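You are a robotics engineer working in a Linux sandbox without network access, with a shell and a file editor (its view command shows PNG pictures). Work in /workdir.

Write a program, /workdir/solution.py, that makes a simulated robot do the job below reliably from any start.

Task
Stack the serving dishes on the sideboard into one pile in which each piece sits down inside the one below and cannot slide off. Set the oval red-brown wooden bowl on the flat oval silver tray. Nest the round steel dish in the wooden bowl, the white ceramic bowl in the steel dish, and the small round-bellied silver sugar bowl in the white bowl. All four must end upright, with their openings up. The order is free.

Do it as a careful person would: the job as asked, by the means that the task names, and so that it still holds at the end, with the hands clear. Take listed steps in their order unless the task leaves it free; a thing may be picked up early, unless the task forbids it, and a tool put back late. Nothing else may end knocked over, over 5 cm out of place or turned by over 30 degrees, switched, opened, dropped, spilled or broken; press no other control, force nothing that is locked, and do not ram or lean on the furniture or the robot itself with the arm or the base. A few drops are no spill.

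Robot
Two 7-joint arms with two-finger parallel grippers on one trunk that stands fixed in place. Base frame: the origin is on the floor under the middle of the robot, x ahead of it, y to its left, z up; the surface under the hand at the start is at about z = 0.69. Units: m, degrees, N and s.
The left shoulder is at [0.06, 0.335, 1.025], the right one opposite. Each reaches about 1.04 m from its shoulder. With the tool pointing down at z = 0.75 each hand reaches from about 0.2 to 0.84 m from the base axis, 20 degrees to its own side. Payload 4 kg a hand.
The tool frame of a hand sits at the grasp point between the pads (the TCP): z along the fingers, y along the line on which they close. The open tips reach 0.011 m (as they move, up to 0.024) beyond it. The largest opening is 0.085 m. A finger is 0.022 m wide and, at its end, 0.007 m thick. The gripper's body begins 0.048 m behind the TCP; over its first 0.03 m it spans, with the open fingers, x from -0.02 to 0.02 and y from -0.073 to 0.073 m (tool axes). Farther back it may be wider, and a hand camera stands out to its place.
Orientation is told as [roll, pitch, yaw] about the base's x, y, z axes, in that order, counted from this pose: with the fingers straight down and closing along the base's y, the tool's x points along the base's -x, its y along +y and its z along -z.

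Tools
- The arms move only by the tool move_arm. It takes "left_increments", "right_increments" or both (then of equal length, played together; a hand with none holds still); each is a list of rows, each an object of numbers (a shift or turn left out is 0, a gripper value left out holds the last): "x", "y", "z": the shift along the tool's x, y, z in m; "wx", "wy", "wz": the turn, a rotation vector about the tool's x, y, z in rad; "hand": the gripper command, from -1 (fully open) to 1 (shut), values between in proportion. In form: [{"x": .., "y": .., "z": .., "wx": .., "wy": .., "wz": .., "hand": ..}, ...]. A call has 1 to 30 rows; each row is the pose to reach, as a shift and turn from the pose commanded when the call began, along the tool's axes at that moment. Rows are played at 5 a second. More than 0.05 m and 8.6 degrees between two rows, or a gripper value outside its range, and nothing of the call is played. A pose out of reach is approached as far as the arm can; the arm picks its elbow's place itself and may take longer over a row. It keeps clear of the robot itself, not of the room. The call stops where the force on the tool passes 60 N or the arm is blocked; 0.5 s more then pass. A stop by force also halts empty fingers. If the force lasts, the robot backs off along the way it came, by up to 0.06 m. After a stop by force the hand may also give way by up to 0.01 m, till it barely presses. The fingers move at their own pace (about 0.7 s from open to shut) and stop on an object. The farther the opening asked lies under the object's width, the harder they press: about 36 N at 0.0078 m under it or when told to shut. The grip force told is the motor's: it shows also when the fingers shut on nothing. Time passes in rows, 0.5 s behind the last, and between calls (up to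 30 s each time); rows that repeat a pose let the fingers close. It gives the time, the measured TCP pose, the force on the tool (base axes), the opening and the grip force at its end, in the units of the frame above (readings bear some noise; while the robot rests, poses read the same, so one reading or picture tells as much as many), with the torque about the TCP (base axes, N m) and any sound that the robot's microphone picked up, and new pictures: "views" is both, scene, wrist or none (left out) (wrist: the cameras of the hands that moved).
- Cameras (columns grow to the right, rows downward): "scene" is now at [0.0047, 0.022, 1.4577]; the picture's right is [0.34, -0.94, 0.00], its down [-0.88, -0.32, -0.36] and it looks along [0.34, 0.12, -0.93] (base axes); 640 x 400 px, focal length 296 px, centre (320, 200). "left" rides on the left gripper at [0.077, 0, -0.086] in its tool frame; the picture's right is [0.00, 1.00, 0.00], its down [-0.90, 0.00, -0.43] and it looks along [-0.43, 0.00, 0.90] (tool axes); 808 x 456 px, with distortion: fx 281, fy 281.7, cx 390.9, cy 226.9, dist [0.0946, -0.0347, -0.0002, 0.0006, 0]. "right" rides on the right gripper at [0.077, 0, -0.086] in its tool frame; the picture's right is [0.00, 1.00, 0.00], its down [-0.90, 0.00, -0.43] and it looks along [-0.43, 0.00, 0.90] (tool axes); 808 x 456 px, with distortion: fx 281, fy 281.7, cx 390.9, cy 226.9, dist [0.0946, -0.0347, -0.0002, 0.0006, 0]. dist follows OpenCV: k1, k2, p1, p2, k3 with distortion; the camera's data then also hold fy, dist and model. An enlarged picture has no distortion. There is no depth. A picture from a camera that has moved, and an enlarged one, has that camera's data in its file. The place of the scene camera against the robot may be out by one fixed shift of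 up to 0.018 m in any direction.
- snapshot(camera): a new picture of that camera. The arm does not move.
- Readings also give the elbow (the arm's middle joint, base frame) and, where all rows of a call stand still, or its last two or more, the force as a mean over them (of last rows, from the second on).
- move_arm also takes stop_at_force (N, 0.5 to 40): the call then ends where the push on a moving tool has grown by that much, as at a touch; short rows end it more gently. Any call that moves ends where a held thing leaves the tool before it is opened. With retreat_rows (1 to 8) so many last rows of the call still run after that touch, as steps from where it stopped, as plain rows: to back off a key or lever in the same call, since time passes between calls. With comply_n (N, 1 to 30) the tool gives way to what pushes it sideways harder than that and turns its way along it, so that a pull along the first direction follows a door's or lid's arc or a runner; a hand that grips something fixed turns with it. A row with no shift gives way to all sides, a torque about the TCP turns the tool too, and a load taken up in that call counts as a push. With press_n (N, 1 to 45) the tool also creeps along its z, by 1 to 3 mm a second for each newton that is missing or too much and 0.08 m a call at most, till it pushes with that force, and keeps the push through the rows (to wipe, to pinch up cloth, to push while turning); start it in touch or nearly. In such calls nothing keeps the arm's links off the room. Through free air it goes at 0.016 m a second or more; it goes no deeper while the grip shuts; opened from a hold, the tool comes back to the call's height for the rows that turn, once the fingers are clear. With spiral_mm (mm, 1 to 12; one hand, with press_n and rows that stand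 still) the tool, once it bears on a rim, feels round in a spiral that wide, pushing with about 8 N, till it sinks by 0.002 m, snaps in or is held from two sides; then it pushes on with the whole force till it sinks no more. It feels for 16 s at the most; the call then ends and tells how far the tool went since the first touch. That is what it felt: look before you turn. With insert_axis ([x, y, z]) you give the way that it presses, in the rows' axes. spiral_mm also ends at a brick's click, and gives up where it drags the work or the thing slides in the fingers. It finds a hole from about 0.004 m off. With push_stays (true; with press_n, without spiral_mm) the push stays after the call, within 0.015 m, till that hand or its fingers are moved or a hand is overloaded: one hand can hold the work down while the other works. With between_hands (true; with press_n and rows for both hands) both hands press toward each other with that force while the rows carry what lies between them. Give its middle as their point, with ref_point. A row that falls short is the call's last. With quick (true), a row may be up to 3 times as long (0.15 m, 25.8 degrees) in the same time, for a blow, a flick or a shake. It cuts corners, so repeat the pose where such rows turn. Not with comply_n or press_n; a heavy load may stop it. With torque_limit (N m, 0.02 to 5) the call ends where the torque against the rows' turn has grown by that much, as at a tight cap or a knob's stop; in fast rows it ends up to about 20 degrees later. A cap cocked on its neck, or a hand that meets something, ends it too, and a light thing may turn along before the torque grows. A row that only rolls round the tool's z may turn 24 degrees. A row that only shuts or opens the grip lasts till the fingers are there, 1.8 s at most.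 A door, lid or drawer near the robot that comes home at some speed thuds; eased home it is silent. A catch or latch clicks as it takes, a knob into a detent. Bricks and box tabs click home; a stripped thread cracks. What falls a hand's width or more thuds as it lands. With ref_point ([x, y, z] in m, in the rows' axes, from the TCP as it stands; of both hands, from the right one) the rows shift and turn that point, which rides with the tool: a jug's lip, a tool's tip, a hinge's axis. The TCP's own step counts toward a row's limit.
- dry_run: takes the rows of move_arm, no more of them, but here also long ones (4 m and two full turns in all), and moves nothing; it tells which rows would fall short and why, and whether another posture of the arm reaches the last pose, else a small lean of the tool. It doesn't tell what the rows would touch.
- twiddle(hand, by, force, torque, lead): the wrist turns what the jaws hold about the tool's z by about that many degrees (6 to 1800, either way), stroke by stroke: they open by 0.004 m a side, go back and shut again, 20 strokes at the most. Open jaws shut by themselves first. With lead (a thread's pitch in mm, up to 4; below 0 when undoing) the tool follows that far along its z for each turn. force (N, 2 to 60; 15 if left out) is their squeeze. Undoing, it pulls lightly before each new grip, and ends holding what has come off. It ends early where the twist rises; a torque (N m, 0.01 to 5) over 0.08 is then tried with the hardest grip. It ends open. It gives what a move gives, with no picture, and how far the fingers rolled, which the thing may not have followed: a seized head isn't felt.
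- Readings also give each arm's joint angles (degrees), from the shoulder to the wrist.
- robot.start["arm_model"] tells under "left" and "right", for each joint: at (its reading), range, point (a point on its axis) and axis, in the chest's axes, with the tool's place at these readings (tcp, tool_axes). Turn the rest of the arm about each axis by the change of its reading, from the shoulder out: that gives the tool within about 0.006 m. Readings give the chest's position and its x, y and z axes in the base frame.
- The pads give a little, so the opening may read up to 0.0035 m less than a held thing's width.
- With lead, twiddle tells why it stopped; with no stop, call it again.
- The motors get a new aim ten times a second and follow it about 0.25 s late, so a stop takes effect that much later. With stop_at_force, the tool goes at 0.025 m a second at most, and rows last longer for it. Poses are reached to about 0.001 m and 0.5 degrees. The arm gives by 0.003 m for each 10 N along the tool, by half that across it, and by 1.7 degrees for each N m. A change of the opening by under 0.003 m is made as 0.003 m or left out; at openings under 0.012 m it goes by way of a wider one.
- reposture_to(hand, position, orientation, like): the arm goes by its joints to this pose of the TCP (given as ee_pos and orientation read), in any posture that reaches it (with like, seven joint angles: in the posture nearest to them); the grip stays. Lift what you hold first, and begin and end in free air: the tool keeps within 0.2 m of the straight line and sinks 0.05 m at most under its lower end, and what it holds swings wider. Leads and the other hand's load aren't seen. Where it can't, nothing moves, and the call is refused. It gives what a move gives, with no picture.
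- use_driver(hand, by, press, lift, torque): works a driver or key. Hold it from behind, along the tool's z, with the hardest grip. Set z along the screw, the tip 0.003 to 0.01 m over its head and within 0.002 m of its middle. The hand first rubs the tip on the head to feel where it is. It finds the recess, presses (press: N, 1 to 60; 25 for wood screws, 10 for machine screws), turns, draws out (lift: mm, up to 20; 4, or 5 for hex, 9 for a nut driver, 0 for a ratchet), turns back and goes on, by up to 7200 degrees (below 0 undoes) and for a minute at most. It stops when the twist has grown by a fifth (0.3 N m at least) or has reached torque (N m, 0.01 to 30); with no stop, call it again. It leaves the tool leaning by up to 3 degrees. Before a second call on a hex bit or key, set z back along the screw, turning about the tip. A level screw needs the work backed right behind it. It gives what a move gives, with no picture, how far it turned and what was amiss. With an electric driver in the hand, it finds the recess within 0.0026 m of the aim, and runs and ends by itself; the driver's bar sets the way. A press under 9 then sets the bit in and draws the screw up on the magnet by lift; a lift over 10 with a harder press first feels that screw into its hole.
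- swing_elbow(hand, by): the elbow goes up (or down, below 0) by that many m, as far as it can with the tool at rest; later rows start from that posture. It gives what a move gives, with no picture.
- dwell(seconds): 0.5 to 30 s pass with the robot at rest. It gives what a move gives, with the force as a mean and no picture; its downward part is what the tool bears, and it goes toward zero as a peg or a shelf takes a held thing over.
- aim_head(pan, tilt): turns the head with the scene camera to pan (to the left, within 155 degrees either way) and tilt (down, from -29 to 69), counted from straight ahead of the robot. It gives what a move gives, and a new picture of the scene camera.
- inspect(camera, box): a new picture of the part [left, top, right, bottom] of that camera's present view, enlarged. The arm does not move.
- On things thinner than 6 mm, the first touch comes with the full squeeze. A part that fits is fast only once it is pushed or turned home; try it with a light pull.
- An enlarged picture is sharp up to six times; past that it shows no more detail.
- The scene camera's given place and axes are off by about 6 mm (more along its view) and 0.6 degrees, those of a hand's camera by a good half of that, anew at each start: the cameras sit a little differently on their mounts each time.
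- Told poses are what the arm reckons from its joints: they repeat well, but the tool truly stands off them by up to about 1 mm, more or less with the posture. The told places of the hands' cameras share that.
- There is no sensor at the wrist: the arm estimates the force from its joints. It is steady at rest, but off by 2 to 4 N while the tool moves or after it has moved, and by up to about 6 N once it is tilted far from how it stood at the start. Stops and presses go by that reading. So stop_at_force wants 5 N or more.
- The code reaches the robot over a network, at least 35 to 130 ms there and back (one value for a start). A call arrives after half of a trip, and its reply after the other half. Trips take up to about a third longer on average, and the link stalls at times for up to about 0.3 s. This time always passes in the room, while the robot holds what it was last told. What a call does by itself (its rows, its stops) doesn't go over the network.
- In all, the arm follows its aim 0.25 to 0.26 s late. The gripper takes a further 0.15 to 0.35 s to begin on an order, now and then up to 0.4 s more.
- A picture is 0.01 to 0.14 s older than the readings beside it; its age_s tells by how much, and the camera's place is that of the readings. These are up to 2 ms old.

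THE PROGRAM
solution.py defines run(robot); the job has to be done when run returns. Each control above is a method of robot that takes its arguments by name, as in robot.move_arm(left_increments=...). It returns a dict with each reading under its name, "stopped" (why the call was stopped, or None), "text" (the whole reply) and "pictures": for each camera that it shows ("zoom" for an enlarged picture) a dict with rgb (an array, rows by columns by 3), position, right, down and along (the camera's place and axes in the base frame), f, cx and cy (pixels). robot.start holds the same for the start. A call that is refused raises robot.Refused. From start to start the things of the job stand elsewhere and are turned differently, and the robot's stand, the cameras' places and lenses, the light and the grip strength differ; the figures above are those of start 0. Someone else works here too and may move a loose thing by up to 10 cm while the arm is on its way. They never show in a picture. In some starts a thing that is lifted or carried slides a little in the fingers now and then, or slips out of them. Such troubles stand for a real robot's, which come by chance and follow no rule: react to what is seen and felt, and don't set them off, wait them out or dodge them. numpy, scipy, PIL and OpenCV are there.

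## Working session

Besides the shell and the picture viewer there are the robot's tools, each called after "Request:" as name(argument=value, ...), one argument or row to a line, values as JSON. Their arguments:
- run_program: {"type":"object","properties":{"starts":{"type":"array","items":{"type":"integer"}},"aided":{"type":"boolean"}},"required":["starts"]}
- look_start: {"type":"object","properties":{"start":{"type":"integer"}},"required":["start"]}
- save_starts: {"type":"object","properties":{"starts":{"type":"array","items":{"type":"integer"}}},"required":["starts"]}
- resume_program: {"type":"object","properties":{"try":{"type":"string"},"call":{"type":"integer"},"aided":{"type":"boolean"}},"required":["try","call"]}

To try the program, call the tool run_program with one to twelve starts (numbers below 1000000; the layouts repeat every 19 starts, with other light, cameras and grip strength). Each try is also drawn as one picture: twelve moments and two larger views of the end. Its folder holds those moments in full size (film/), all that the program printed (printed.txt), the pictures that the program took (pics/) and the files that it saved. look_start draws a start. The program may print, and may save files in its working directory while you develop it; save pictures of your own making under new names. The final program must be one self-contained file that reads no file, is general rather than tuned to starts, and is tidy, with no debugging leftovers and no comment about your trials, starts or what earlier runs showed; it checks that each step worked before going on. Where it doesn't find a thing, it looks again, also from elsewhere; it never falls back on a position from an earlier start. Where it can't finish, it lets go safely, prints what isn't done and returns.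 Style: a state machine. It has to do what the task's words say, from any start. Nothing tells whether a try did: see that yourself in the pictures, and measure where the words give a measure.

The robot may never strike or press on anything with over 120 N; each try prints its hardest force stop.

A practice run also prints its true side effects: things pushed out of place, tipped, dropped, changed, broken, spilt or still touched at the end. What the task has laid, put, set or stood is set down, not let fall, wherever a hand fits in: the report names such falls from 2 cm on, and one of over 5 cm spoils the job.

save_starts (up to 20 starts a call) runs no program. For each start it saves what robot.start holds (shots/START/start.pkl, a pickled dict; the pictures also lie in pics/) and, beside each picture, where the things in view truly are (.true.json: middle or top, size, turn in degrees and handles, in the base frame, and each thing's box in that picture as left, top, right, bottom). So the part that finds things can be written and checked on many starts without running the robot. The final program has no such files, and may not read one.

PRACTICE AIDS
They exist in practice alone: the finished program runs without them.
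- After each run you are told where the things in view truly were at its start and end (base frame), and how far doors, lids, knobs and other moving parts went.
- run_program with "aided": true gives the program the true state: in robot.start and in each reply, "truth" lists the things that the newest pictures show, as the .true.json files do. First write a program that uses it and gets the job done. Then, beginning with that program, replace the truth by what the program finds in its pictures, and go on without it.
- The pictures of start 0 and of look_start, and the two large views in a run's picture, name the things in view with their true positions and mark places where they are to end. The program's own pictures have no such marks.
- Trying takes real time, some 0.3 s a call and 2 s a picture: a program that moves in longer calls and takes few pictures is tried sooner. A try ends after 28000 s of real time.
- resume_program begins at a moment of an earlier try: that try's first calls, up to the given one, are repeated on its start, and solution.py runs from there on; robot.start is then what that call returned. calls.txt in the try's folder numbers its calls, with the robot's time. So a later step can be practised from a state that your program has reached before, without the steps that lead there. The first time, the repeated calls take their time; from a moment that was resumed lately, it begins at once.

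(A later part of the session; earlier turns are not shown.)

```bash
cd /workdir && cat src/p2_see.py
```

```text
# ---------------------------------------------------------------- seeing

SURE, LIKELY, FAINT = 1.12, 0.8, 0.52  # qualities of a sighting

# Straight edges on one half of the open hand that its camera sees, end to end, in the tool frame
HAND_EDGES = np.reshape([
    11.5, 43.7, 4.8, 11.5, 43.7, -27.6,      -10.7, 42.7, 5.1, -10.7, 42.6, -26.7,
    11.4, 48.9, 4.8, 11.4, 49.0, -27.2,      6.8, 42.5, 9.6, -5.3, 42.6, 9.8,
    11.5, 43.8, -27.7, 11.4, 48.4, -27.8,    7.4, 44.3, -27.8, 7.4, 48.0, -27.5,
    13.9, 33.4, -45.2, 13.9, 26.0, -53.9,    12.4, 1.2, -52.4, 12.4, 7.7, -50.7,
    12.4, 8.2, -50.7, 12.4, 15.0, -50.7,     12.3, 14.8, -50.8, 12.4, 14.8, -53.0], (-1, 2, 3)) / 1000


def ramp(value, zero, one):
    return np.clip((value - zero) / (one - zero), 0, 1)


def packed(image):
    """An image with values from -1 to 1, in one byte each."""
    return np.rint(127 * np.clip(image, -1, 1) + 128).astype(np.uint8)


def unpacked(image):
    return (image.astype(np.float32) - 128) / 127


def sample(image, pixels):
    """The values of a packed image at some pixels; zero outside it."""
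    return unpacked(cv2.remap(image, pixels, None, cv2.INTER_LINEAR, borderValue=(128, 128, 128)))


def colour_classes(log):
    """How well each pixel of a logarithmic picture fits each colour, from 0 to 1."""
    r, g, b = cv2.split(cv2.GaussianBlur(log, (0, 0), 1.0))
    red, yellow = r - g, g - b
    table = ramp(yellow, 0.55, 0.8) * ramp(red, 0.62, 0.52)
    table_light = float(np.average(g, weights=table * np.exp(2 * g) + 1))
    return {"shaded": 1 - table,
            "red": ramp(red, 0.38, 0.52) * ramp(red - yellow, -0.35, -0.1),
            "metal": ramp(yellow, 0.8, 0.6) * ramp(red, 0.42, 0.3) * ramp(g, 2.9, 3.4),
            "white": ramp(red + yellow, 0.5, 0.3) * ramp(g, 4.3, 4.8),
            "dark": ramp(g - table_light, -0.3, -0.65)}


def edge_field(log, blur):
    """Edge direction as a double angle; its length is near 1 on the crest of an edge."""
    smooth = cv2.GaussianBlur(log, (0, 0), blur)
    gx, gy = (cv2.Scharr(smooth, -1, *order, scale=1 / 32) for order in ((1, 0), (0, 1)))
    xx, yy, xy = ((first * second).sum(2) for first, second in ((gx, gx), (gy, gy), (gx, gy)))
    strength = np.sqrt(xx + yy) + 1e-6
    crest = cv2.dilate(strength, np.ones((5, 5), np.uint8)) + 0.03 / (1 + blur)
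    return np.dstack([xx - yy, 2 * xy]) / (strength * crest)[..., None]


class View:
    """One picture of a hand camera, as packed images of its tones, colours, edges and of what no hand hides."""

    def __init__(self, picture, hidden_by):
        self.origin = np.array(picture["position"], float)
        self.axes = np.array([picture["right"], picture["down"], picture["along"]], float)
        self.focal = np.array([picture["f"], picture.get("fy", picture["f"])], np.float32)
        self.centre = np.array([picture["cx"], picture["cy"]], np.float32)
        self.dist = [float(k) for k in picture.get("dist", [0] * 5)]
        log = np.log(cv2.GaussianBlur(picture["rgb"].astype(np.float32), (0, 0), 0.7) + 12)
        self.tones = packed((log - 4.1) / 1.6)
        self.colours = {name: packed(image) for name, image in colour_classes(log).items()}
        self.edges = [packed(edge_field(log, blur)) for blur in (0.6, 2.0)]
        self.clear = packed(np.ones(log.shape[:2]))
        self.clear = self.clear_of(hidden_by, 6)

    def blurred(self):
        """The view with coarse edges alone, for a dish so near that small errors of its shape look large."""
        view = copy(self)
        view.edges = [self.edges[1]] * 2
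        return view

    def local(self, points):
        return (points - self.origin) @ self.axes.T

    def lens(self, local):
        """Pixels of points in the camera's axes; those that it can't see land far outside."""
        local = local.astype(np.float32)
        depth = np.maximum(local[..., 2], 1e-3)
        x, y = local[..., 0] / depth, local[..., 1] / depth
        k1, k2, p1, p2, k3 = self.dist
        r2 = np.minimum(x * x + y * y, 3.0)
        gain = 1 + r2 * (k1 + r2 * (k2 + r2 * k3))
        bent = np.stack([x * gain + 2 * p1 * x * y + p2 * (r2 + 2 * x * x),
                         y * gain + p1 * (r2 + 2 * y * y) + 2 * p2 * x * y], -1)
        return np.clip(bent * self.focal + self.centre, -4000, 4000)

    def project(self, points):
        return self.lens(self.local(points))

    def remount(self, mount):
        """Correct the camera's place by a shift and a turn along its own axes."""
        self.origin = self.origin + mount[:3] @ self.axes
        self.axes = Rotation.from_rotvec(mount[3:]).as_matrix().T @ self.axes

    def features(self):
        """Rays in the camera's axes, and descriptors, of distinct spots in the picture."""
        grey = cv2.createCLAHE(2.0, (6, 4)).apply(self.tones.mean(2).astype(np.uint8))
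        spots, descriptors = cv2.SIFT_create(2000, contrastThreshold=0.02).detectAndCompute(grey, self.clear - packed(0))
        if len(spots) < 2:
            return None
        bent = (np.array([spot.pt for spot in spots]) - 0.25 - self.centre) / self.focal
        flat = cv2.undistortPoints(bent[:, None], np.eye(3), np.array(self.dist))[:, 0]
        rays = np.c_[flat, np.ones(len(flat))]
        return rays / np.linalg.norm(rays, axis=1, keepdims=True), descriptors

    def clear_of(self, bodies, margin):
        """The clear part of the picture, less what some convex bodies cover."""
        covered = np.zeros_like(self.clear)
        for points in bodies:
            ahead = points[self.local(points)[:, 2] > 0.01]
            if len(ahead) > 2:
                cv2.fillConvexPoly(covered, cv2.convexHull(self.project(ahead).round().astype(np.int32)), 1)
        return np.where(cv2.dilate(covered, np.ones((2 * margin + 1,) * 2, np.uint8)), packed(0), self.clear)

    def bare_wood(self):
        """A packed image of where the sideboard's top shows."""
        wooden = (unpacked(self.colours["shaded"]) < 0.5) & (unpacked(self.clear) > 0)
        green = unpacked(self.tones[..., 1])
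        bright = green > (np.median(green[wooden]) - 0.28 if wooden.any() else 1)
        return cv2.erode(packed(wooden & bright), np.ones((5, 5), np.uint8))


def along_edge(field, pixels, ahead):
    """Near 1 where an edge of the picture runs from each pixel toward the one ahead of it."""
    dx, dy = np.moveaxis(ahead - pixels, -1, 0)
    value = sample(field, pixels)
    return (value[..., 0] * (dy * dy - dx * dx) - value[..., 1] * 2 * dx * dy) / (dx * dx + dy * dy + 1e-9)


def climb(merit, rounds, count):
    """The best six numbers near zero, by cross-entropy search; merit(tries, coarse) rates many at once."""
    rng = np.random.default_rng(0)
    mean, root = np.zeros(6), np.eye(6)
    for done in range(rounds):
        tries = mean + rng.standard_normal((count, 6)) @ root.T
        best = tries[np.argsort(-merit(tries, done < rounds // 3))[:count // 12]]
        root = np.linalg.cholesky((best - mean).T @ (best - mean) / len(best) + 1e-5 * np.eye(6))
        mean = best.mean(0)
    return mean


def mount_from_scene(views):
    """A camera's error on its mount and the doubt that is left: rays to the same spot from two views must meet."""
    doubt = np.array([0.0025] * 3 + [0.005] * 3)
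    found = [(view, *features) for view in views if (features := view.features())]
    pairs = []
    for (first, rays1, described1), (second, rays2, described2) in combinations(found, 2):
        matches = [(m.queryIdx, m.trainIdx) for m, runner_up in cv2.BFMatcher().knnMatch(described1, described2, k=2)
                   if m.distance < 0.8 * runner_up.distance]
        if matches:
            i, j = np.transpose(matches)
            pairs.append((first, second, rays1[i], rays2[j]))

    def misses(mount):
        R = Rotation.from_rotvec(mount[3:]).as_matrix()
        parts = [[]]
        for first, second, rays1, rays2 in pairs:
            base = second.origin - first.origin + mount[:3] @ (second.axes - first.axes)
            rays1, rays2 = rays1 @ R.T @ first.axes, rays2 @ R.T @ second.axes
            normal1, normal2 = np.cross(base, rays1), np.cross(base, rays2)
            parts.append((normal1 * rays2).sum(1) / np.sqrt((normal1 ** 2 + normal2 ** 2).sum(1)) * first.focal[0])
        return np.concatenate(parts)

    miss = misses(np.zeros(6))
    slope = np.stack([misses(step) - miss for step in np.diag(doubt)], 1)
    x = np.zeros(6)
    for tolerance in np.geomspace(3, 0.6, 25):
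        weight = np.exp(-0.5 * ((miss + slope @ x) / tolerance) ** 2) / (3 * tolerance ** 2)
        covariance = np.linalg.inv(slope.T @ (slope * weight[:, None]) + np.eye(6))
        x = -covariance @ slope.T @ (weight * miss)
    return x * doubt, doubt[:, None] * np.linalg.cholesky(covariance)


def mount_error(views, tool):
    """Sharpen that with the edges of the open hand, which stand still in the views; tool belongs to the last."""
    mount, doubt = mount_from_scene(views)
    ends = np.concatenate([HAND_EDGES, HAND_EDGES * (1, -1, 1)])
    points = views[-1].local(tool.place(np.linspace(ends[:, 0], ends[:, 1], 8)))
    fields = np.mean([view.edges for view in views], 0).round().astype(np.uint8)

    def merit(tries, coarse):
        mounts = mount + 3 * tries @ doubt.T
        seen = (points - mounts[:, None, None, :3]) @ Rotation.from_rotvec(mounts[:, 3:]).as_matrix()[:, None]
        pixels = views[-1].lens(seen)
        on_edge = along_edge(fields[int(coarse)], *(part.reshape(len(tries), -1, 2) for part in (pixels[:, :-1], pixels[:, 1:])))
        return on_edge.mean(1) - 0.01 * (tries ** 2).sum(1)

    return mount + 3 * doubt @ climb(merit, 15, 1500)


def box(xs, ys, zs):
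    return np.array([[x, y, z] for x in xs for y in ys for z in zs])


def finger_parts(opening):
    """Convex parts of the hand that its own camera sees, in the tool frame."""
    half = opening / 2
    parts = [box((-0.02, 0.02), (-0.03, 0.03), (-0.1, -0.062))]
    for s in (1, -1):
        parts.append(box((-0.012, 0.012), (s * half, s * (half + 0.01)), (-0.03, TIP - 0.15 * opening)))
        parts.append(np.vstack([box((-0.016, 0.016), (s * half, s * (half + 0.027)), (-0.03,)),
                                box((-0.018, 0.018), (s * 0.4 * half, s * 0.065), (-0.07,))]))
    return parts


class Probe:
    """Reads one view along curves that are given in a dish's frame, for many poses of the dish at once."""

    def __init__(self, view, clear, p, R, coarse):
        self.view, self.clear, self.edges = view, clear, view.edges[coarse]
        self.origins, self.axes = view.local(p)[:, None], (view.axes @ R).transpose(0, 2, 1)
        self.eyes = ((view.origin - p)[:, None] @ R)[:, 0]

    def pixels(self, points):
        return self.view.lens(points @ self.axes + self.origins)

    def seen(self, pixels):
        return sample(self.clear, pixels).mean(1)

    def on_edge(self, pixels, ahead):
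        return (along_edge(self.edges, pixels, ahead) * sample(self.clear, pixels)).mean(1)

    def on_ring(self, pixels):
        return self.on_edge(pixels, pixels + np.roll(pixels, 1, 1) - np.roll(pixels, -1, 1))

    def coloured(self, colour, points):
        pixels = self.pixels(points)
        return ((sample(self.view.colours[colour], pixels) - 0.5) * sample(self.clear, pixels)).mean(1)

    def tone(self, pixels):
        """The mean brightness of the pixels that show."""
        clear = sample(self.clear, pixels)
        return (sample(self.view.tones, pixels).mean(2) * clear).sum(1) / (clear.sum(1) + 1)


def belly_cues(probe):
    """What one view says for the outline of the sugar bowl's belly, and how much of that shows."""
    half_axes, middle, circle = np.array([0.0448, 0.0448, 0.037]), -0.0365 * UP, ring(1, 1, 0, 40)
    sight = ((probe.eyes - middle) / half_axes)[:, None]
    sine = np.minimum(1 / np.linalg.norm(sight, axis=2, keepdims=True), 0.9)
    sight, across = unit(sight), unit(np.cross(sight, (0.001, 0, 1)))
    around_sight = circle[:, :1] * across + circle[:, 1:2] * np.cross(sight, across)
    pixels = probe.pixels(middle + half_axes * (sine * sight + np.sqrt(1 - sine ** 2) * around_sight))
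    return 1.35 * probe.on_ring(pixels), probe.seen(pixels)


def lying_cues(probe):
    """The same for a sugar bowl on its side: its belly, its foot, and its bright rim round the dark mouth."""
    evidence, seen = belly_cues(probe)
    rim, mouth, foot = (probe.pixels(ring(radius, radius, z, 40))
                        for radius, z in ((0.036, 0), (0.018, 0), (0.023, -0.0755)))
    facing = np.clip(unit(probe.eyes)[:, 2], 0, 0.7)
    contrast = (probe.tone(rim) - probe.tone(mouth)) * probe.seen(rim) * ramp(facing, 0.1, 0.35)
    return evidence + (0.63 + facing) * probe.on_ring(rim) + 0.45 * probe.on_ring(foot) + 0.72 * contrast, seen


def peaks(p, merit, keep, spacing):
    """The indices of the best few of some points that lie well apart as seen from above."""
    found = []
    for _ in range(keep):
        found.append(merit.argmax())
        merit = np.where(np.linalg.norm((p - p[found[-1]])[:, :2], axis=1) < spacing, -np.inf, merit)
    return found


class Fit:
    """Rates poses of one dish against some views, leaving out what other things hide."""

    def __init__(self, dish, views, hidden_by=(), colour=None):
        self.dish, self.views, self.colour = dish, views, colour or dish.colour
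        self.clear = [view.clear_of(hidden_by, 2) for view in views]
        self.rings = dish.rings(40).astype(np.float32)
        self.normals = outward(self.rings[0])
        self.mouth = dish.rim(-0.01, 40)
        self.line = dish.rim(-dish.line[0], 40) - dish.line[1] * UP

    def silhouette(self, eyes):
        """For each eye, given in the dish's frame, the outermost point that it sees on each meridian."""
        out = (self.rings * self.normals).sum(2) - (eyes @ self.normals.T)[:, None]
        down = np.maximum(eyes[:, 2, None] - self.rings[:, 0, 2], 0.001)
        return self.rings[(out / down[..., None]).argmax(1), np.arange(len(self.normals))]

    def standing_cues(self, probe):
        """What one view says for a dish that opens upward: its outline, its rim and the colours within and without."""
        outline = self.silhouette(probe.eyes)
        pixels = probe.pixels(outline)
        evidence = 0.7 * probe.on_edge(pixels, probe.pixels(outline + 0.002 * np.cross(UP, self.normals)))
        evidence += 0.35 * (probe.on_ring(probe.pixels(self.rings[0])) + probe.on_ring(probe.pixels(self.line)))
        for weight, points in ((0.7, self.mouth[::2]), (0.3, 0.5 * self.rings[0, ::5]),
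                               (-0.5, (outline + 0.007 * self.normals)[:, 1::2])):
            evidence += weight * probe.coloured(self.colour, points)
        return evidence, probe.seen(pixels)

    def rate(self, cues, p, R, coarse):
        """Per pose, the evidence for it and the number of whole outlines that the views show."""
        return np.sum([cues(Probe(view, clear, p, R, coarse)) for view, clear in zip(self.views, self.clear)], 0)

    def refine(self, start, spread, frame=None, rounds=12, count=400):
        """Best pose near start; spread is the doubt about its shift (m) and turn (degrees) in a frame."""
        frame = frame or level(start.p)
        cues = lying_cues if self.dish is SUGAR and start.tilt > 15 else self.standing_cues

        def poses(tries):
            steps = tries * spread
            R = Rotation.from_rotvec(steps[:, 3:] @ frame.R.T, degrees=True).as_matrix()
            return frame.place(steps[:, :3]) + R @ (start.p - frame.p), R @ start.R

        def merit(tries, coarse):
            evidence, seen = self.rate(cues, *poses(tries), coarse)
            return evidence / max(np.median(seen), 1) - 0.01 * (tries ** 2).sum(1)

        p, R = poses(climb(merit, rounds, count)[None])
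        evidence, seen = self.rate(cues, p, R, False)
        pose = Pose(p[0], R[0])
        if not self.dish.oval:
            pose = Pose(pose.p, pose.R @ turn("z", -(start.inverse() @ pose).yaw))
        return Sighting(pose, evidence[0] / max(seen[0], 0.3), seen[0])

    def face_handle(self, pose):
        """The pose turned so that its x axis lies along the handle, which stands out from what is beside it."""
        turned = [pose @ level(np.zeros(3), yaw) for yaw in range(0, 360, 3)]
        spoke = np.array([[0.051, 0, -0.011], [0.057, 0, -0.012], [0.063, 0, -0.017], [0.065, 0, -0.025]])
        contrast, seen = 0, 0.5
        for view, clear in zip(self.views, self.clear):
            lines = [view.project(np.array([each.place(spoke + (0, side, 0)) for each in turned]))
                     for side in (0, -0.008, 0.008)]
            middle, left, right = (sample(view.tones, px) for px in lines)
            visible = np.min([sample(clear, px) for px in lines], 0)
            ridge = np.sqrt(np.maximum(((middle - left) * (middle - right)).sum(2), 0))
            contrast += (np.minimum(ridge, 0.375) * visible).mean(1)
            seen += visible.mean(1)
        return turned[np.argmax(contrast / seen)]

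    def search(self, height, low, high, keep=3):
        """The likeliest level poses with the rim at this height, between two corners (x, y)."""
        dish = self.dish
        step = dish.b / 8
        xy = np.mgrid[low[0]:high[0]:step, low[1]:high[1]:step].reshape(2, -1).T
        p = np.c_[xy, np.full(len(xy), height)]
        within, around = ring(0.75 * dish.b, 0.75 * dish.b, 0, 8), ring(dish.a + 0.02, dish.a + 0.02, 0, 8)
        tint, seen = np.zeros(len(p)), np.ones(len(p))
        for view, clear in zip(self.views, self.clear):
            colour = packed((unpacked(view.colours[self.colour]) - 0.5) * unpacked(clear))
            for part in np.array_split(np.arange(len(p)), 1 + len(p) // 20000):
                inner, outer = view.project(p[part, None] + within), view.project(p[part, None] + around)
                tint[part] += (sample(colour, inner) - 0.7 * sample(colour, outer)).mean(1)
                seen[part] += sample(clear, inner).mean(1)
        p = p[np.argsort(-tint / seen)[:1500]]
        yaws = np.arange(0, 180, 10) if dish.oval else [0]
        ratings = [self.rate(self.standing_cues, p, turn("z", yaw)[None], True) for yaw in yaws]
        merit = np.array([evidence / (seen + 0.5) for evidence, seen in ratings])
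        return [level(p[i], yaws[merit[:, i].argmax()]) for i in peaks(p, merit.max(0), keep, 0.6 * dish.b)]

    def search_belly(self, low, high):
        """Level poses of the sugar bowl with the belly where it likely is, however the bowl lies."""
        grid = np.mgrid[low[0]:high[0]:0.006, low[1]:high[1]:0.006, 0:0.06:0.016]
        p = grid.reshape(3, -1).T + (TABLE + SUGAR.height) * UP
        parts = np.array_split(p, 1 + len(p) // 3000)
        evidence, seen = np.hstack([self.rate(belly_cues, part, np.eye(3)[None], True) for part in parts])
        return [level(p[i]) for i in peaks(p, evidence / (seen + 0.5), 6, 0.03)]

    def topple(self, upright):
        """The best pose of a dish that leans or lies about where an upright pose has it."""
        tilt, rise = (55, 0) if self.dish is SUGAR else (28, 0.012)
        down = self.dish.height / 2 * UP
        middle, spread = upright.p - down + rise * UP, np.repeat([0.007, 10], 3)
        starts = [Pose(middle, Rotation.from_rotvec(axis, degrees=True).as_matrix() @ upright.R) @ level(down)
                  for axis in ring(tilt, tilt, 0, 12)]
        rough = [self.refine(start, spread, level(middle), rounds=9, count=200) for start in starts]
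        return self.refine(max(rough, key=lambda each: each.support).pose, 0.4 * spread)


@dataclass(frozen=True)
class Sighting:
    pose: Pose
    quality: float
    seen: float

    @property
    def support(self):
        """Above zero where the views speak for the pose, below where they speak against it."""
        return (self.quality - LIKELY) * self.seen
```

```bash
cd /workdir && cat src/p3_map.py src/p4_arms.py dev/hook.py dev/fault.py
```

```text
# ---------------------------------------------------------------- what is in the way

CELL = 0.005
CORNER = np.array([0.0, -1.0])
GRID = np.mgrid[0:0.9:CELL, -1.0:1.0:CELL].transpose(1, 2, 0)
LEVELS = np.arange(0, 0.33, 0.01)


def cells(points):
    index = np.rint((points[..., :2] - CORNER) / CELL).astype(int)
    return np.clip(index[..., 0], 0, GRID.shape[0] - 1), np.clip(index[..., 1], 0, GRID.shape[1] - 1)


def distance_to(mask):
    return cv2.distanceTransform((~mask).astype(np.uint8), cv2.DIST_L2, 5).clip(0, 1000) * CELL


def footprint(dish, pose):
    mask = np.zeros(GRID.shape[:2], np.uint8)
    cv2.fillConvexPoly(mask, cv2.convexHull(np.stack(cells(pose.place(body(dish)))[::-1], 1).astype(np.int32)), 1)
    for point in np.transpose(cells(pose.place(handles(dish)))):
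        cv2.circle(mask, (int(point[1]), int(point[0])), 1, 1, -1)
    return mask > 0


def top_of(dish, pose):
    return pose.place(body(dish))[:, 2].max() - TABLE


def carve(heights, views, poses):
    """Lower the bounds on the clutter's height: where a camera sees bare wood, the air before it is free."""
    for view in views:
        bare = view.bare_wood()
        for height in LEVELS:
            free = sample(bare, view.project(np.dstack([GRID, np.full(heights.shape, TABLE + height)]))) > 0.5
            heights[free] = np.minimum(heights[free], height)
    for dish, pose in poses.items():
        distance = distance_to(footprint(dish, pose))
        heights[(distance == 0) | (distance < 0.04) & (heights < top_of(dish, pose) + 0.025)] = 0
    heights[(heights < 0.055) | (GRID[..., 0] < min(pose.p[0] for pose in poses.values()))] = 0


class Room:
    """The clutter and the dishes that stay put, as obstacles."""

    MARGIN = 0.022

    def __init__(self, clutter, poses):
        self.heights = walls = cv2.morphologyEx(clutter, cv2.MORPH_CLOSE, np.ones((27, 27), np.uint8))
        self.carry_floor = np.full(clutter.shape, TABLE + 0.022)
        for dish, pose in poses.items():
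            mask, top = footprint(dish, pose), top_of(dish, pose)
            self.heights = np.maximum(self.heights, mask * top)
            walls = np.maximum(walls, (mask & (distance_to(~mask) <= 2 * CELL)) * top)
            ramp_up = TABLE + top + 0.018 - np.maximum(distance_to(mask) - 0.03, 0)
            self.carry_floor = np.maximum(self.carry_floor, ramp_up)
        self.gaps = np.array([distance_to(walls > height) - distance_to(walls <= height) for height in LEVELS])

    def crowding(self, points):
        """How badly each set of points cuts into the margin round the obstacles, or into the sideboard."""
        height = points[..., 2] - TABLE - 0.004
        layer = np.clip(height // LEVELS[1], 0, len(LEVELS) - 1).astype(int)
        beside = 1 - self.gaps[(layer, *cells(points))] / self.MARGIN
        return (np.maximum(beside, 0) ** 2 + np.maximum(-height / 0.002, 0) ** 2).sum(-1)

    def shortfall(self, points):
        """How far each set of points has to rise to pass well over everything near it."""
        roof = cv2.dilate(self.heights.astype(np.float32), np.ones((11, 11), np.uint8))
        return np.maximum(TABLE + roof[cells(points)] + 0.025 - points[..., 2], 0).max(-1)

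    def is_free(self, dish, pose):
        """Whether nothing stands under a dish."""
        return not self.heights[footprint(dish, pose)].any()

    def free_spot(self, dish, near, front, span):
        """A roomy place for a dish close to a point, behind x = front and within span along y, or None."""
        room = np.minimum(distance_to(self.heights > 0) - dish.span, 0.05)
        cost = np.linalg.norm(GRID - near[:2], axis=2) - 8 * room
        cost[(room < 0) | (GRID[..., 0] < front) | (GRID[..., 1] < span[0]) | (GRID[..., 1] > span[1])] = np.inf
        best = np.unravel_index(cost.argmin(), cost.shape)
        return np.r_[GRID[best], TABLE + dish.height] if np.isfinite(cost[best]) else None


# ---------------------------------------------------------------- planning

def hand_points(opening):
    """Points on the outside of a hand with its camera and wrist, in the tool frame."""
    half = opening / 2
    return np.vstack([box((-0.011, 0.011), (-half - 0.007, 0, half + 0.007), (TIP,)),
                      box((-0.015, 0.015), (-half - 0.025, half + 0.025), (-0.025,)),
                      box((-0.02, 0.02), (-0.073, 0.073), (-0.052,)),
                      box((0.065, 0.1), (-0.018, 0.018), (-0.078,)),
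                      box((0.045, 0.075), (-0.052, 0, 0.052), (-0.14,)),
                      ring(0.042, 0.042, -0.085, 8), ring(0.045, 0.045, -0.18, 8), ring(0.055, 0.055, -0.3, 8)])


def grasps(dish, slants):
    """Tool poses in the dish's frame that pinch its wall, slanted along it, each with a cost for a poor hold."""
    wall = dish.rim(-0.002, 24)
    for (point, normal), flip, slant in product(zip(wall, outward(wall)), (0, 180), slants):
        if all(point[0] * np.sign(end) < 0.55 * dish.a for end in dish.handles):
            heading = np.degrees(np.arctan2(-normal[0], normal[1]))
            R = turn("xz", (-dish.lean, heading)) @ turn("zy", (flip, slant)) @ TOOL_DOWN
            tool = Pose(point + R[:, 2] * (dish.depth * np.cos(np.radians(slant)) - TIP), R)
            yield tool, 50 * abs(np.cross(point, normal)[2]) + (slant / 25) ** 2


def backed(tool, by):
    return tool.shifted(-by * tool.R[:, 2])


def shoulder(hand):
    return np.array([0.06, SIDE[hand] * 0.335, 1.025])


def wrist_twist(hand, tool):
    """The tool's yaw as the middle of the wrist's range and the twist away from that, in degrees."""
    out = tool.p - shoulder(hand)
    middle = 0.85 * np.degrees(np.arctan2(out[1], out[0])) + SIDE[hand] * 127
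    return middle, wrapped(Pose(tool.p, tool.R @ TOOL_DOWN).yaw - middle)


def swing(hand, first, last):
    """The turn about the vertical from one tool pose to another, the way round that the wrist allows."""
    return sum(wrist_twist(hand, last)) - sum(wrist_twist(hand, first))


def stretch(hand, wrists):
    """Cost of places of the wrist that are far from its shoulder or close to either shoulder."""
    own, far = (np.linalg.norm(wrists - shoulder(each), axis=-1) for each in (hand, other(hand)))
    return 6 * np.maximum(np.max([(own - 0.65) / 0.085, (0.34 - own) / 0.1, (0.24 - far) / 0.11], 0), 0) ** 3


def strain(hand, tool):
    """Cost of a pose that lies near the limits of the arm."""
    return stretch(hand, backed(tool, WRIST).p) + (max(abs(wrist_twist(hand, tool)[1]) - 110, 0) / 30) ** 2


def flight(hand, start, goal, room, opening):
    """Waypoints for an empty hand: up as far as needed, across, and straight down."""
    angle = swing(hand, start, goal)
    unswung = Pose(goal.p, turn("z", -angle) @ goal.R)
    shares = np.linspace(0, 1, 16)
    poses = [Pose(pose.p, turn("z", share * angle) @ pose.R) for share in shares
             for pose in [between(start, unswung, share)]]
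    points = hand_points(opening)
    needed = np.array([pose.p[2] for pose in poses]) + room.shortfall(np.array([pose.place(points) for pose in poses]))
    heights = (needed - 0.04 * np.maximum(abs(np.subtract.outer(range(16), range(16))) - 1, 0)).max(1)
    heights = np.minimum(heights, max(needed.max(), start.p[2], goal.p[2]))
    return [pose.shifted((height - pose.p[2]) * UP) for pose, height in zip(poses, heights)] + [goal]


def haul(hand, dish, start, target, held, room, front):
    """Cost and tool waypoints of a low, level carry round the clutter, ending above the target."""
    grip = held.inverse()
    angle = swing(hand, start @ grip, target @ grip)
    yaw = target.yaw - angle
    legs = [(0, 1, 6), (1, 2, 22), (2, 3, 5)]
    shares = np.concatenate([np.linspace(first, last, count, endpoint=False) for first, last, count in legs] + [[3]])
    frames = [level(np.zeros(3), yaw + angle * np.clip(share - 1, 0, 1)) for share in shares]
    shape = np.vstack([dish.rim(0, 20), handles(dish), body(dish, 12)[12:], grip.place(hand_points(0.01))])
    shapes = np.array([frame.place(shape) for frame in frames])

    def detours(radii):
        return [np.zeros(3)] + [point for radius in radii for point in ring(radius, radius, 0, 8)]

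    corners = np.array([[start.p, start.p + out, target.p + back, target.p]
                        for out, back in product(detours((0.04, 0.09, 0.15, 0.22)), detours((0.05,)))])
    blend = np.maximum(1 - abs(shares[:, None] - np.arange(4)), 0)
    paths = blend @ corners
    foot = room.carry_floor[cells(paths[:, :, None] + shapes[:, :20 + len(handles(dish))])].max(2)
    paths[..., 2] = foot + dish.height
    steps = np.linalg.norm(np.diff(paths, axis=1), axis=2) + 0.1 * np.radians(abs(angle)) * np.diff(np.clip(shares, 1, 2))
    over_edge = np.maximum(front - paths[..., 0], 0) / 0.03
    burden = 1 + 12 * room.crowding(paths[:, :, None] + shapes) + 10 * (foot - TABLE) + over_edge ** 2
    wrists = paths + [frame.place(backed(grip, WRIST).p) for frame in frames]
    costs = (steps * (burden[:, 1:] + burden[:, :-1]) / 2).sum(1) + stretch(hand, wrists[:, 1:-1]).max(1)
    best = costs.argmin()
    return costs[best], [frame.shifted(p) @ grip for frame, p in zip(frames, paths[best])]


# ---------------------------------------------------------------- moving

def paced(start, waypoints, step):
    """Rows along the waypoints that start and end softly and lie at most step apart."""
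    poses = [start, *waypoints]
    efforts = [max(distance / step, angle / min(8.0, 250 * step), 1e-6) for distance, angle in map(apart, poses, waypoints)]
    marks = np.r_[0, np.cumsum(efforts)]
    count = int(np.ceil(marks[-1] * np.pi / 2))
    places = np.interp(marks[-1] * (1 - np.cos(np.pi * np.arange(1, count + 1) / count)) / 2, marks, range(len(poses)))
    return [between(poses[i], poses[i + 1], place - i) for place in places for i in [min(int(place), len(poses) - 2)]]


class Arms:
    """Moves the hands through poses in the base frame and keeps the newest readings."""

    def __init__(self, robot):
        self.robot = robot
        self.readings = dict(robot.start)

    def call(self, control, **arguments):
        reply = getattr(self.robot, control)(**arguments)
        self.readings.update(reply)
        return reply

    def tool(self, hand):
        return Pose(np.array(self.readings[hand + "_ee_pos"], float),
                    turn("xyz", self.readings[hand + "_orientation"]) @ TOOL_DOWN)

    def opening(self, hand):
        return self.readings[hand + "_grip_width"]

    def squeezing(self, hand):
        return self.opening(hand) > 0.001 and self.readings[hand + "_grip_force"] > 8

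    def holding(self, hand):
        """Whether the fingers pinch one wall and no more."""
        return self.squeezing(hand) and self.opening(hand) < 0.016

    def rows(self, hand, poses):
        back, before, rows = self.tool(hand).inverse(), np.zeros(3), []
        for pose in poses:
            step = back @ pose
            spin = Rotation.from_matrix(step.R).as_rotvec()
            long_way = spin * (1 - 2 * np.pi / max(np.linalg.norm(spin), 1e-9))
            before = min(spin, long_way, key=lambda option: np.linalg.norm(option - before))
            rows.append(dict(zip(("x", "y", "z", "wx", "wy", "wz"), map(float, [*step.p, *before]))))
        return {hand + "_increments": rows}

    def move(self, hand, waypoints, step=0.045, guard=None):
        """Go through the waypoints. True if the last one was reached without a stop."""
        poses = paced(self.tool(hand), waypoints, step)
        options = {"stop_at_force": guard} if guard else {}
        for first in range(0, len(poses), 30):
            part = poses[first:first + 30]
            reply = self.call("move_arm", **self.rows(hand, part), **options)
            distance, angle = apart(self.tool(hand), part[-1])
            if reply["stopped"] or distance > 0.006 or angle > 3:
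                return False
        return True

    def can_reach(self, hand, waypoints):
        chosen = [waypoints[i] for i in np.unique(np.linspace(0, len(waypoints) - 1, 30).round().astype(int))]
        return "short" not in self.robot.dry_run(**self.rows(hand, chosen))["text"]

    def grip(self, hand, opening):
        order = float(np.clip(1 - 2 * opening / FULL_OPENING, -1, 1))
        self.call("move_arm", **{hand + "_increments": [{"hand": order}] * 3})

import pickle as _pk, time as _time
_TN={TRAY:'silver tray',WOOD:'wooden bowl',STEEL:'steel parts dish',WHITE:'water bowl',SUGAR:'silver sugar bowl'}
_SN={TRAY:'tray',WOOD:'wood',STEEL:'steel',WHITE:'white',SUGAR:'sugar'}
class _Tap:
    def __init__(s, robot):
        s._r=robot; s.start=robot.start; s.Refused=robot.Refused; s.log=[]; s.truth={}; s.busy=(); s.out=[]; s.t=0; s._add('start',{},robot.start)
    def _add(s,name,kw,rep):
        rep=dict(rep); s.t=rep.get('t',s.t); i=len(s.log)
        rep['pictures']={c:{**p,'rgb':cv2.imencode('.png',np.ascontiguousarray(p['rgb']))[1].tobytes()} for c,p in (rep.get('pictures') or {}).items()}
        s.log.append((name,kw,rep))
        for t in rep.get('truth') or []:
            if 'centre' in t:
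                o=s.truth.get(t['name']); s.truth[t['name']]=t
                if o and t['name'] not in s.busy and np.linalg.norm(np.subtract(o['centre'],t['centre']))>0.005: s.out.append('**MOVED@%d %s %s->%s yaw %s->%s tilt %s'%(i,t['name'],o['centre'],t['centre'],o.get('yaw'),t.get('yaw'),t.get('tilt')))
        if rep.get('stopped'): s.out.append('!!@%d %s'%(i,rep['stopped'][10:75]))
        txt=rep.get('text') or ''
        if name=='dry_run' and 'short' in txt: s.out.append('dry:'+txt[:5]+txt[txt.find('('):][:48])
        if name=='move_arm' and 'out of reach' in txt: s.out.append('SHORT@%d '%i+txt[txt.find('(',txt.find('out of reach')):][:75].split('\n')[0])
        if 'leant' in txt: s.out.append('!!LEANT@%d '%i+[l for l in txt.split('\n') if 'leant' in l][0])
        if name=='move_arm' and 'sound' in txt: s.out.append('SOUND@%d '%i+txt[txt.find('sound'):][:60].split('\n')[0])
    def __getattr__(s,name):
        f=getattr(s._r,name)
        def g(**kw):
            rep=f(**kw); s._add(name,kw,rep); return rep
        return g
def _err(tap,d,p):
    t=tap.truth.get(_TN[d])
    if not t: return ' [%.3f %.3f %.3f] t%.0f'%(*p.p,p.tilt)
    c=np.array(t['centre'],float); yaw=np.radians(t['yaw'])
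    if d is SUGAR: c[:2]-=0.0105*np.array([np.cos(yaw),np.sin(yaw)])
    e=(p.p-p.R[:,2]*d.height/2-c)*1000
    return ' e%d,%d,%d'%tuple(np.round(e))+(' t%.0f/%s'%(p.tilt,t.get('tilt')) if p.tilt>.5 or t.get('tilt') else '')+(' y%.0f'%wrapped(p.yaw-t['yaw'],180 if d.oval else 360) if d.handles else '')
def _traced(tap,write):
    global print
    j=Job(tap); out=tap.out; qs=[]; held=[]; inside=[0]
    ref0=Fit.refine; find0=Job.find; set0=settled; print0=print
    def ref(s,start,spread,pivot=None,*a,**k):
        r=ref0(s,start,spread,pivot,*a,**k)
        if pivot is not None: held.append(r)
        elif not inside[0]: qs.append('c%.2f'%r.quality)
        return r
    def sett(fit,start):
        inside[0]+=1; r=set0(fit,start); inside[0]-=1
        qs.append('%.2f/%.1f'%(r.quality,r.seen)+(_err(tap,fit.dish,r.pose) if st.name=='REACH' else '')); return r
    def find(s,d,*a,**k):
        qs.clear(); r=find0(s,d,*a,**k); out.append('%s %s%s'%(_SN[d],' '.join(qs),_err(tap,d,r) if r else ' NONE')); qs.clear(); return r
    Fit.refine=ref; Job.find=find; globals()['settled']=sett
    globals()['print']=lambda *a: (print0(*a),out.append('>>> '+' '.join(map(str,a))))
    st=State.GET_READY
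    try:
        while st is not State.END:
            e=j.errand; tap.busy=(_TN[e.dish],) if e and st.name in('GRIP','CARRY','LOWER','RELEASE','PUT_BACK','SET_DOWN') else ()
            if st.name=='CARRY': tool0=j.arms.tool(e.hand); n0=len(tap.log); 
            if st.name=='CARRY':
                look0=j.look; snap={}
                def look(h): v=look0(h); snap.update(tap.truth); return v
                j.look=look
            nx=getattr(j,st.name.lower())(); e=j.errand
            if st.name=='CARRY': del j.look
            if held:
                b=Sighting(tool0@e.held,0,held[0].seen); h=e.held; now=tap.truth; tap.truth=snap; up=h.R[:,2]; g=h.inverse()
                out.insert(0,'HELD %s/%.1f%s lean%.0f pitch%.0f deep%.0f'%(','.join('%.2f'%x.quality for x in held),b.seen,_err(tap,e.dish,b.pose),np.degrees(np.arcsin(up[1]*np.sign(h.p[1])*-1)),np.degrees(np.arcsin(up[0])),-g.place(UP*TIP)[2]*1e3)); tap.truth=now; held.clear()
            if st.name=='REACH': out[:0]=qs; qs.clear()
            if st.name=='CHOOSE' and nx.name=='REACH':
                pk,pl=e.tool_at(e.origin),e.tool_at(e.target); az=lambda t,p: np.degrees(np.arctan2(*(t.p-p.p)[1::-1]))
                out.append('%s %s->%s side %.0f->%.0f yaw %.0f->%.0f'%(e.hand,_SN[e.dish],_SN.get(e.base),az(pk,e.origin),az(pl,e.target),sum(wrist_twist(e.hand,pk)),sum(wrist_twist(e.hand,pl))))
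            if st.name in('GRIP','LOWER','SET_DOWN'): out.append('w%.4f Fz%.0f'%(j.arms.opening(e.hand),j.arms.readings[e.hand+'_wrist_force'][2]))
            if out: write('%3d %3.0fs %-6s %s\n'%(len(tap.log)-1,tap.t,st.name,' | '.join(dict.fromkeys(out))))
            out.clear(); st=nx
    finally:
        Fit.refine=ref0; Job.find=find0; globals()['settled']=set0; globals()['print']=print0
        if out: write('... '+' | '.join(out)+'\n')
    return j
def run(robot):
    tap=_Tap(robot)
    with open('trace.txt','w') as f:
        try: _traced(tap,lambda s:(f.write(s),f.flush()))
        finally: _pk.dump(tap.log,open('log.pkl','wb'))

# practice only: let each dish go once during its carry, to exercise the recovery
_FAULT=dict(dishes=(WOOD,STEEL,WHITE,SUGAR),reach={WOOD:0.12,STEEL:0.15,WHITE:0.15,SUGAR:0.16},abort=True)
_carry0=Job.carry; _move0=Arms.move; _setback0=Job.setback
def _carry(j):
    e=j.errand
    if not hasattr(j,'_drops'):
        rng=np.random.default_rng(int(abs(j.robot.start['left_ee_pos'][0])*1e4)+int(_time.time()))
        j._drops={d:rng.uniform(0.02,_FAULT['reach'][d]) for d in _FAULT['dishes']}
    if e.dish in j._drops and e.base and aside(e.origin,e.target)>0.06:
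        def move(hand,way,step=0.045,guard=None):
            near=[i for i,w in enumerate(way) if aside(w@e.held,e.target)<j._drops[e.dish]]
            if not near: return _move0(j.arms,hand,way,step,guard)
            _move0(j.arms,hand,way[:near[0]+1],step,guard); p=(j.arms.tool(hand)@e.held).p
            j.arms.grip(hand,j.arms.opening(hand)+0.008); j.arms.grip(hand,0.024); j.arms.grip(hand,0)
            t=j.robot.truth.get(_TN[e.dish],{})
            j.robot.out.append('FAULT %s let go %.3f from the target at %s -> %s tilt %s'%(_SN[e.dish],j._drops.pop(e.dish),p.round(3),t.get('centre'),t.get('tilt')))
            return False
        j.arms.move=move
    try: return _carry0(j)
    finally: j.arms.__dict__.pop('move',None)
Job.carry=_carry
def _setback(j,what,then,weight=1):
    r=_setback0(j,what,then,weight)
    if 'slipped' in what: j.setbacks-=weight
    return State.END if _FAULT['abort'] and what.startswith('Not found') else r
Job.setback=_setback
```

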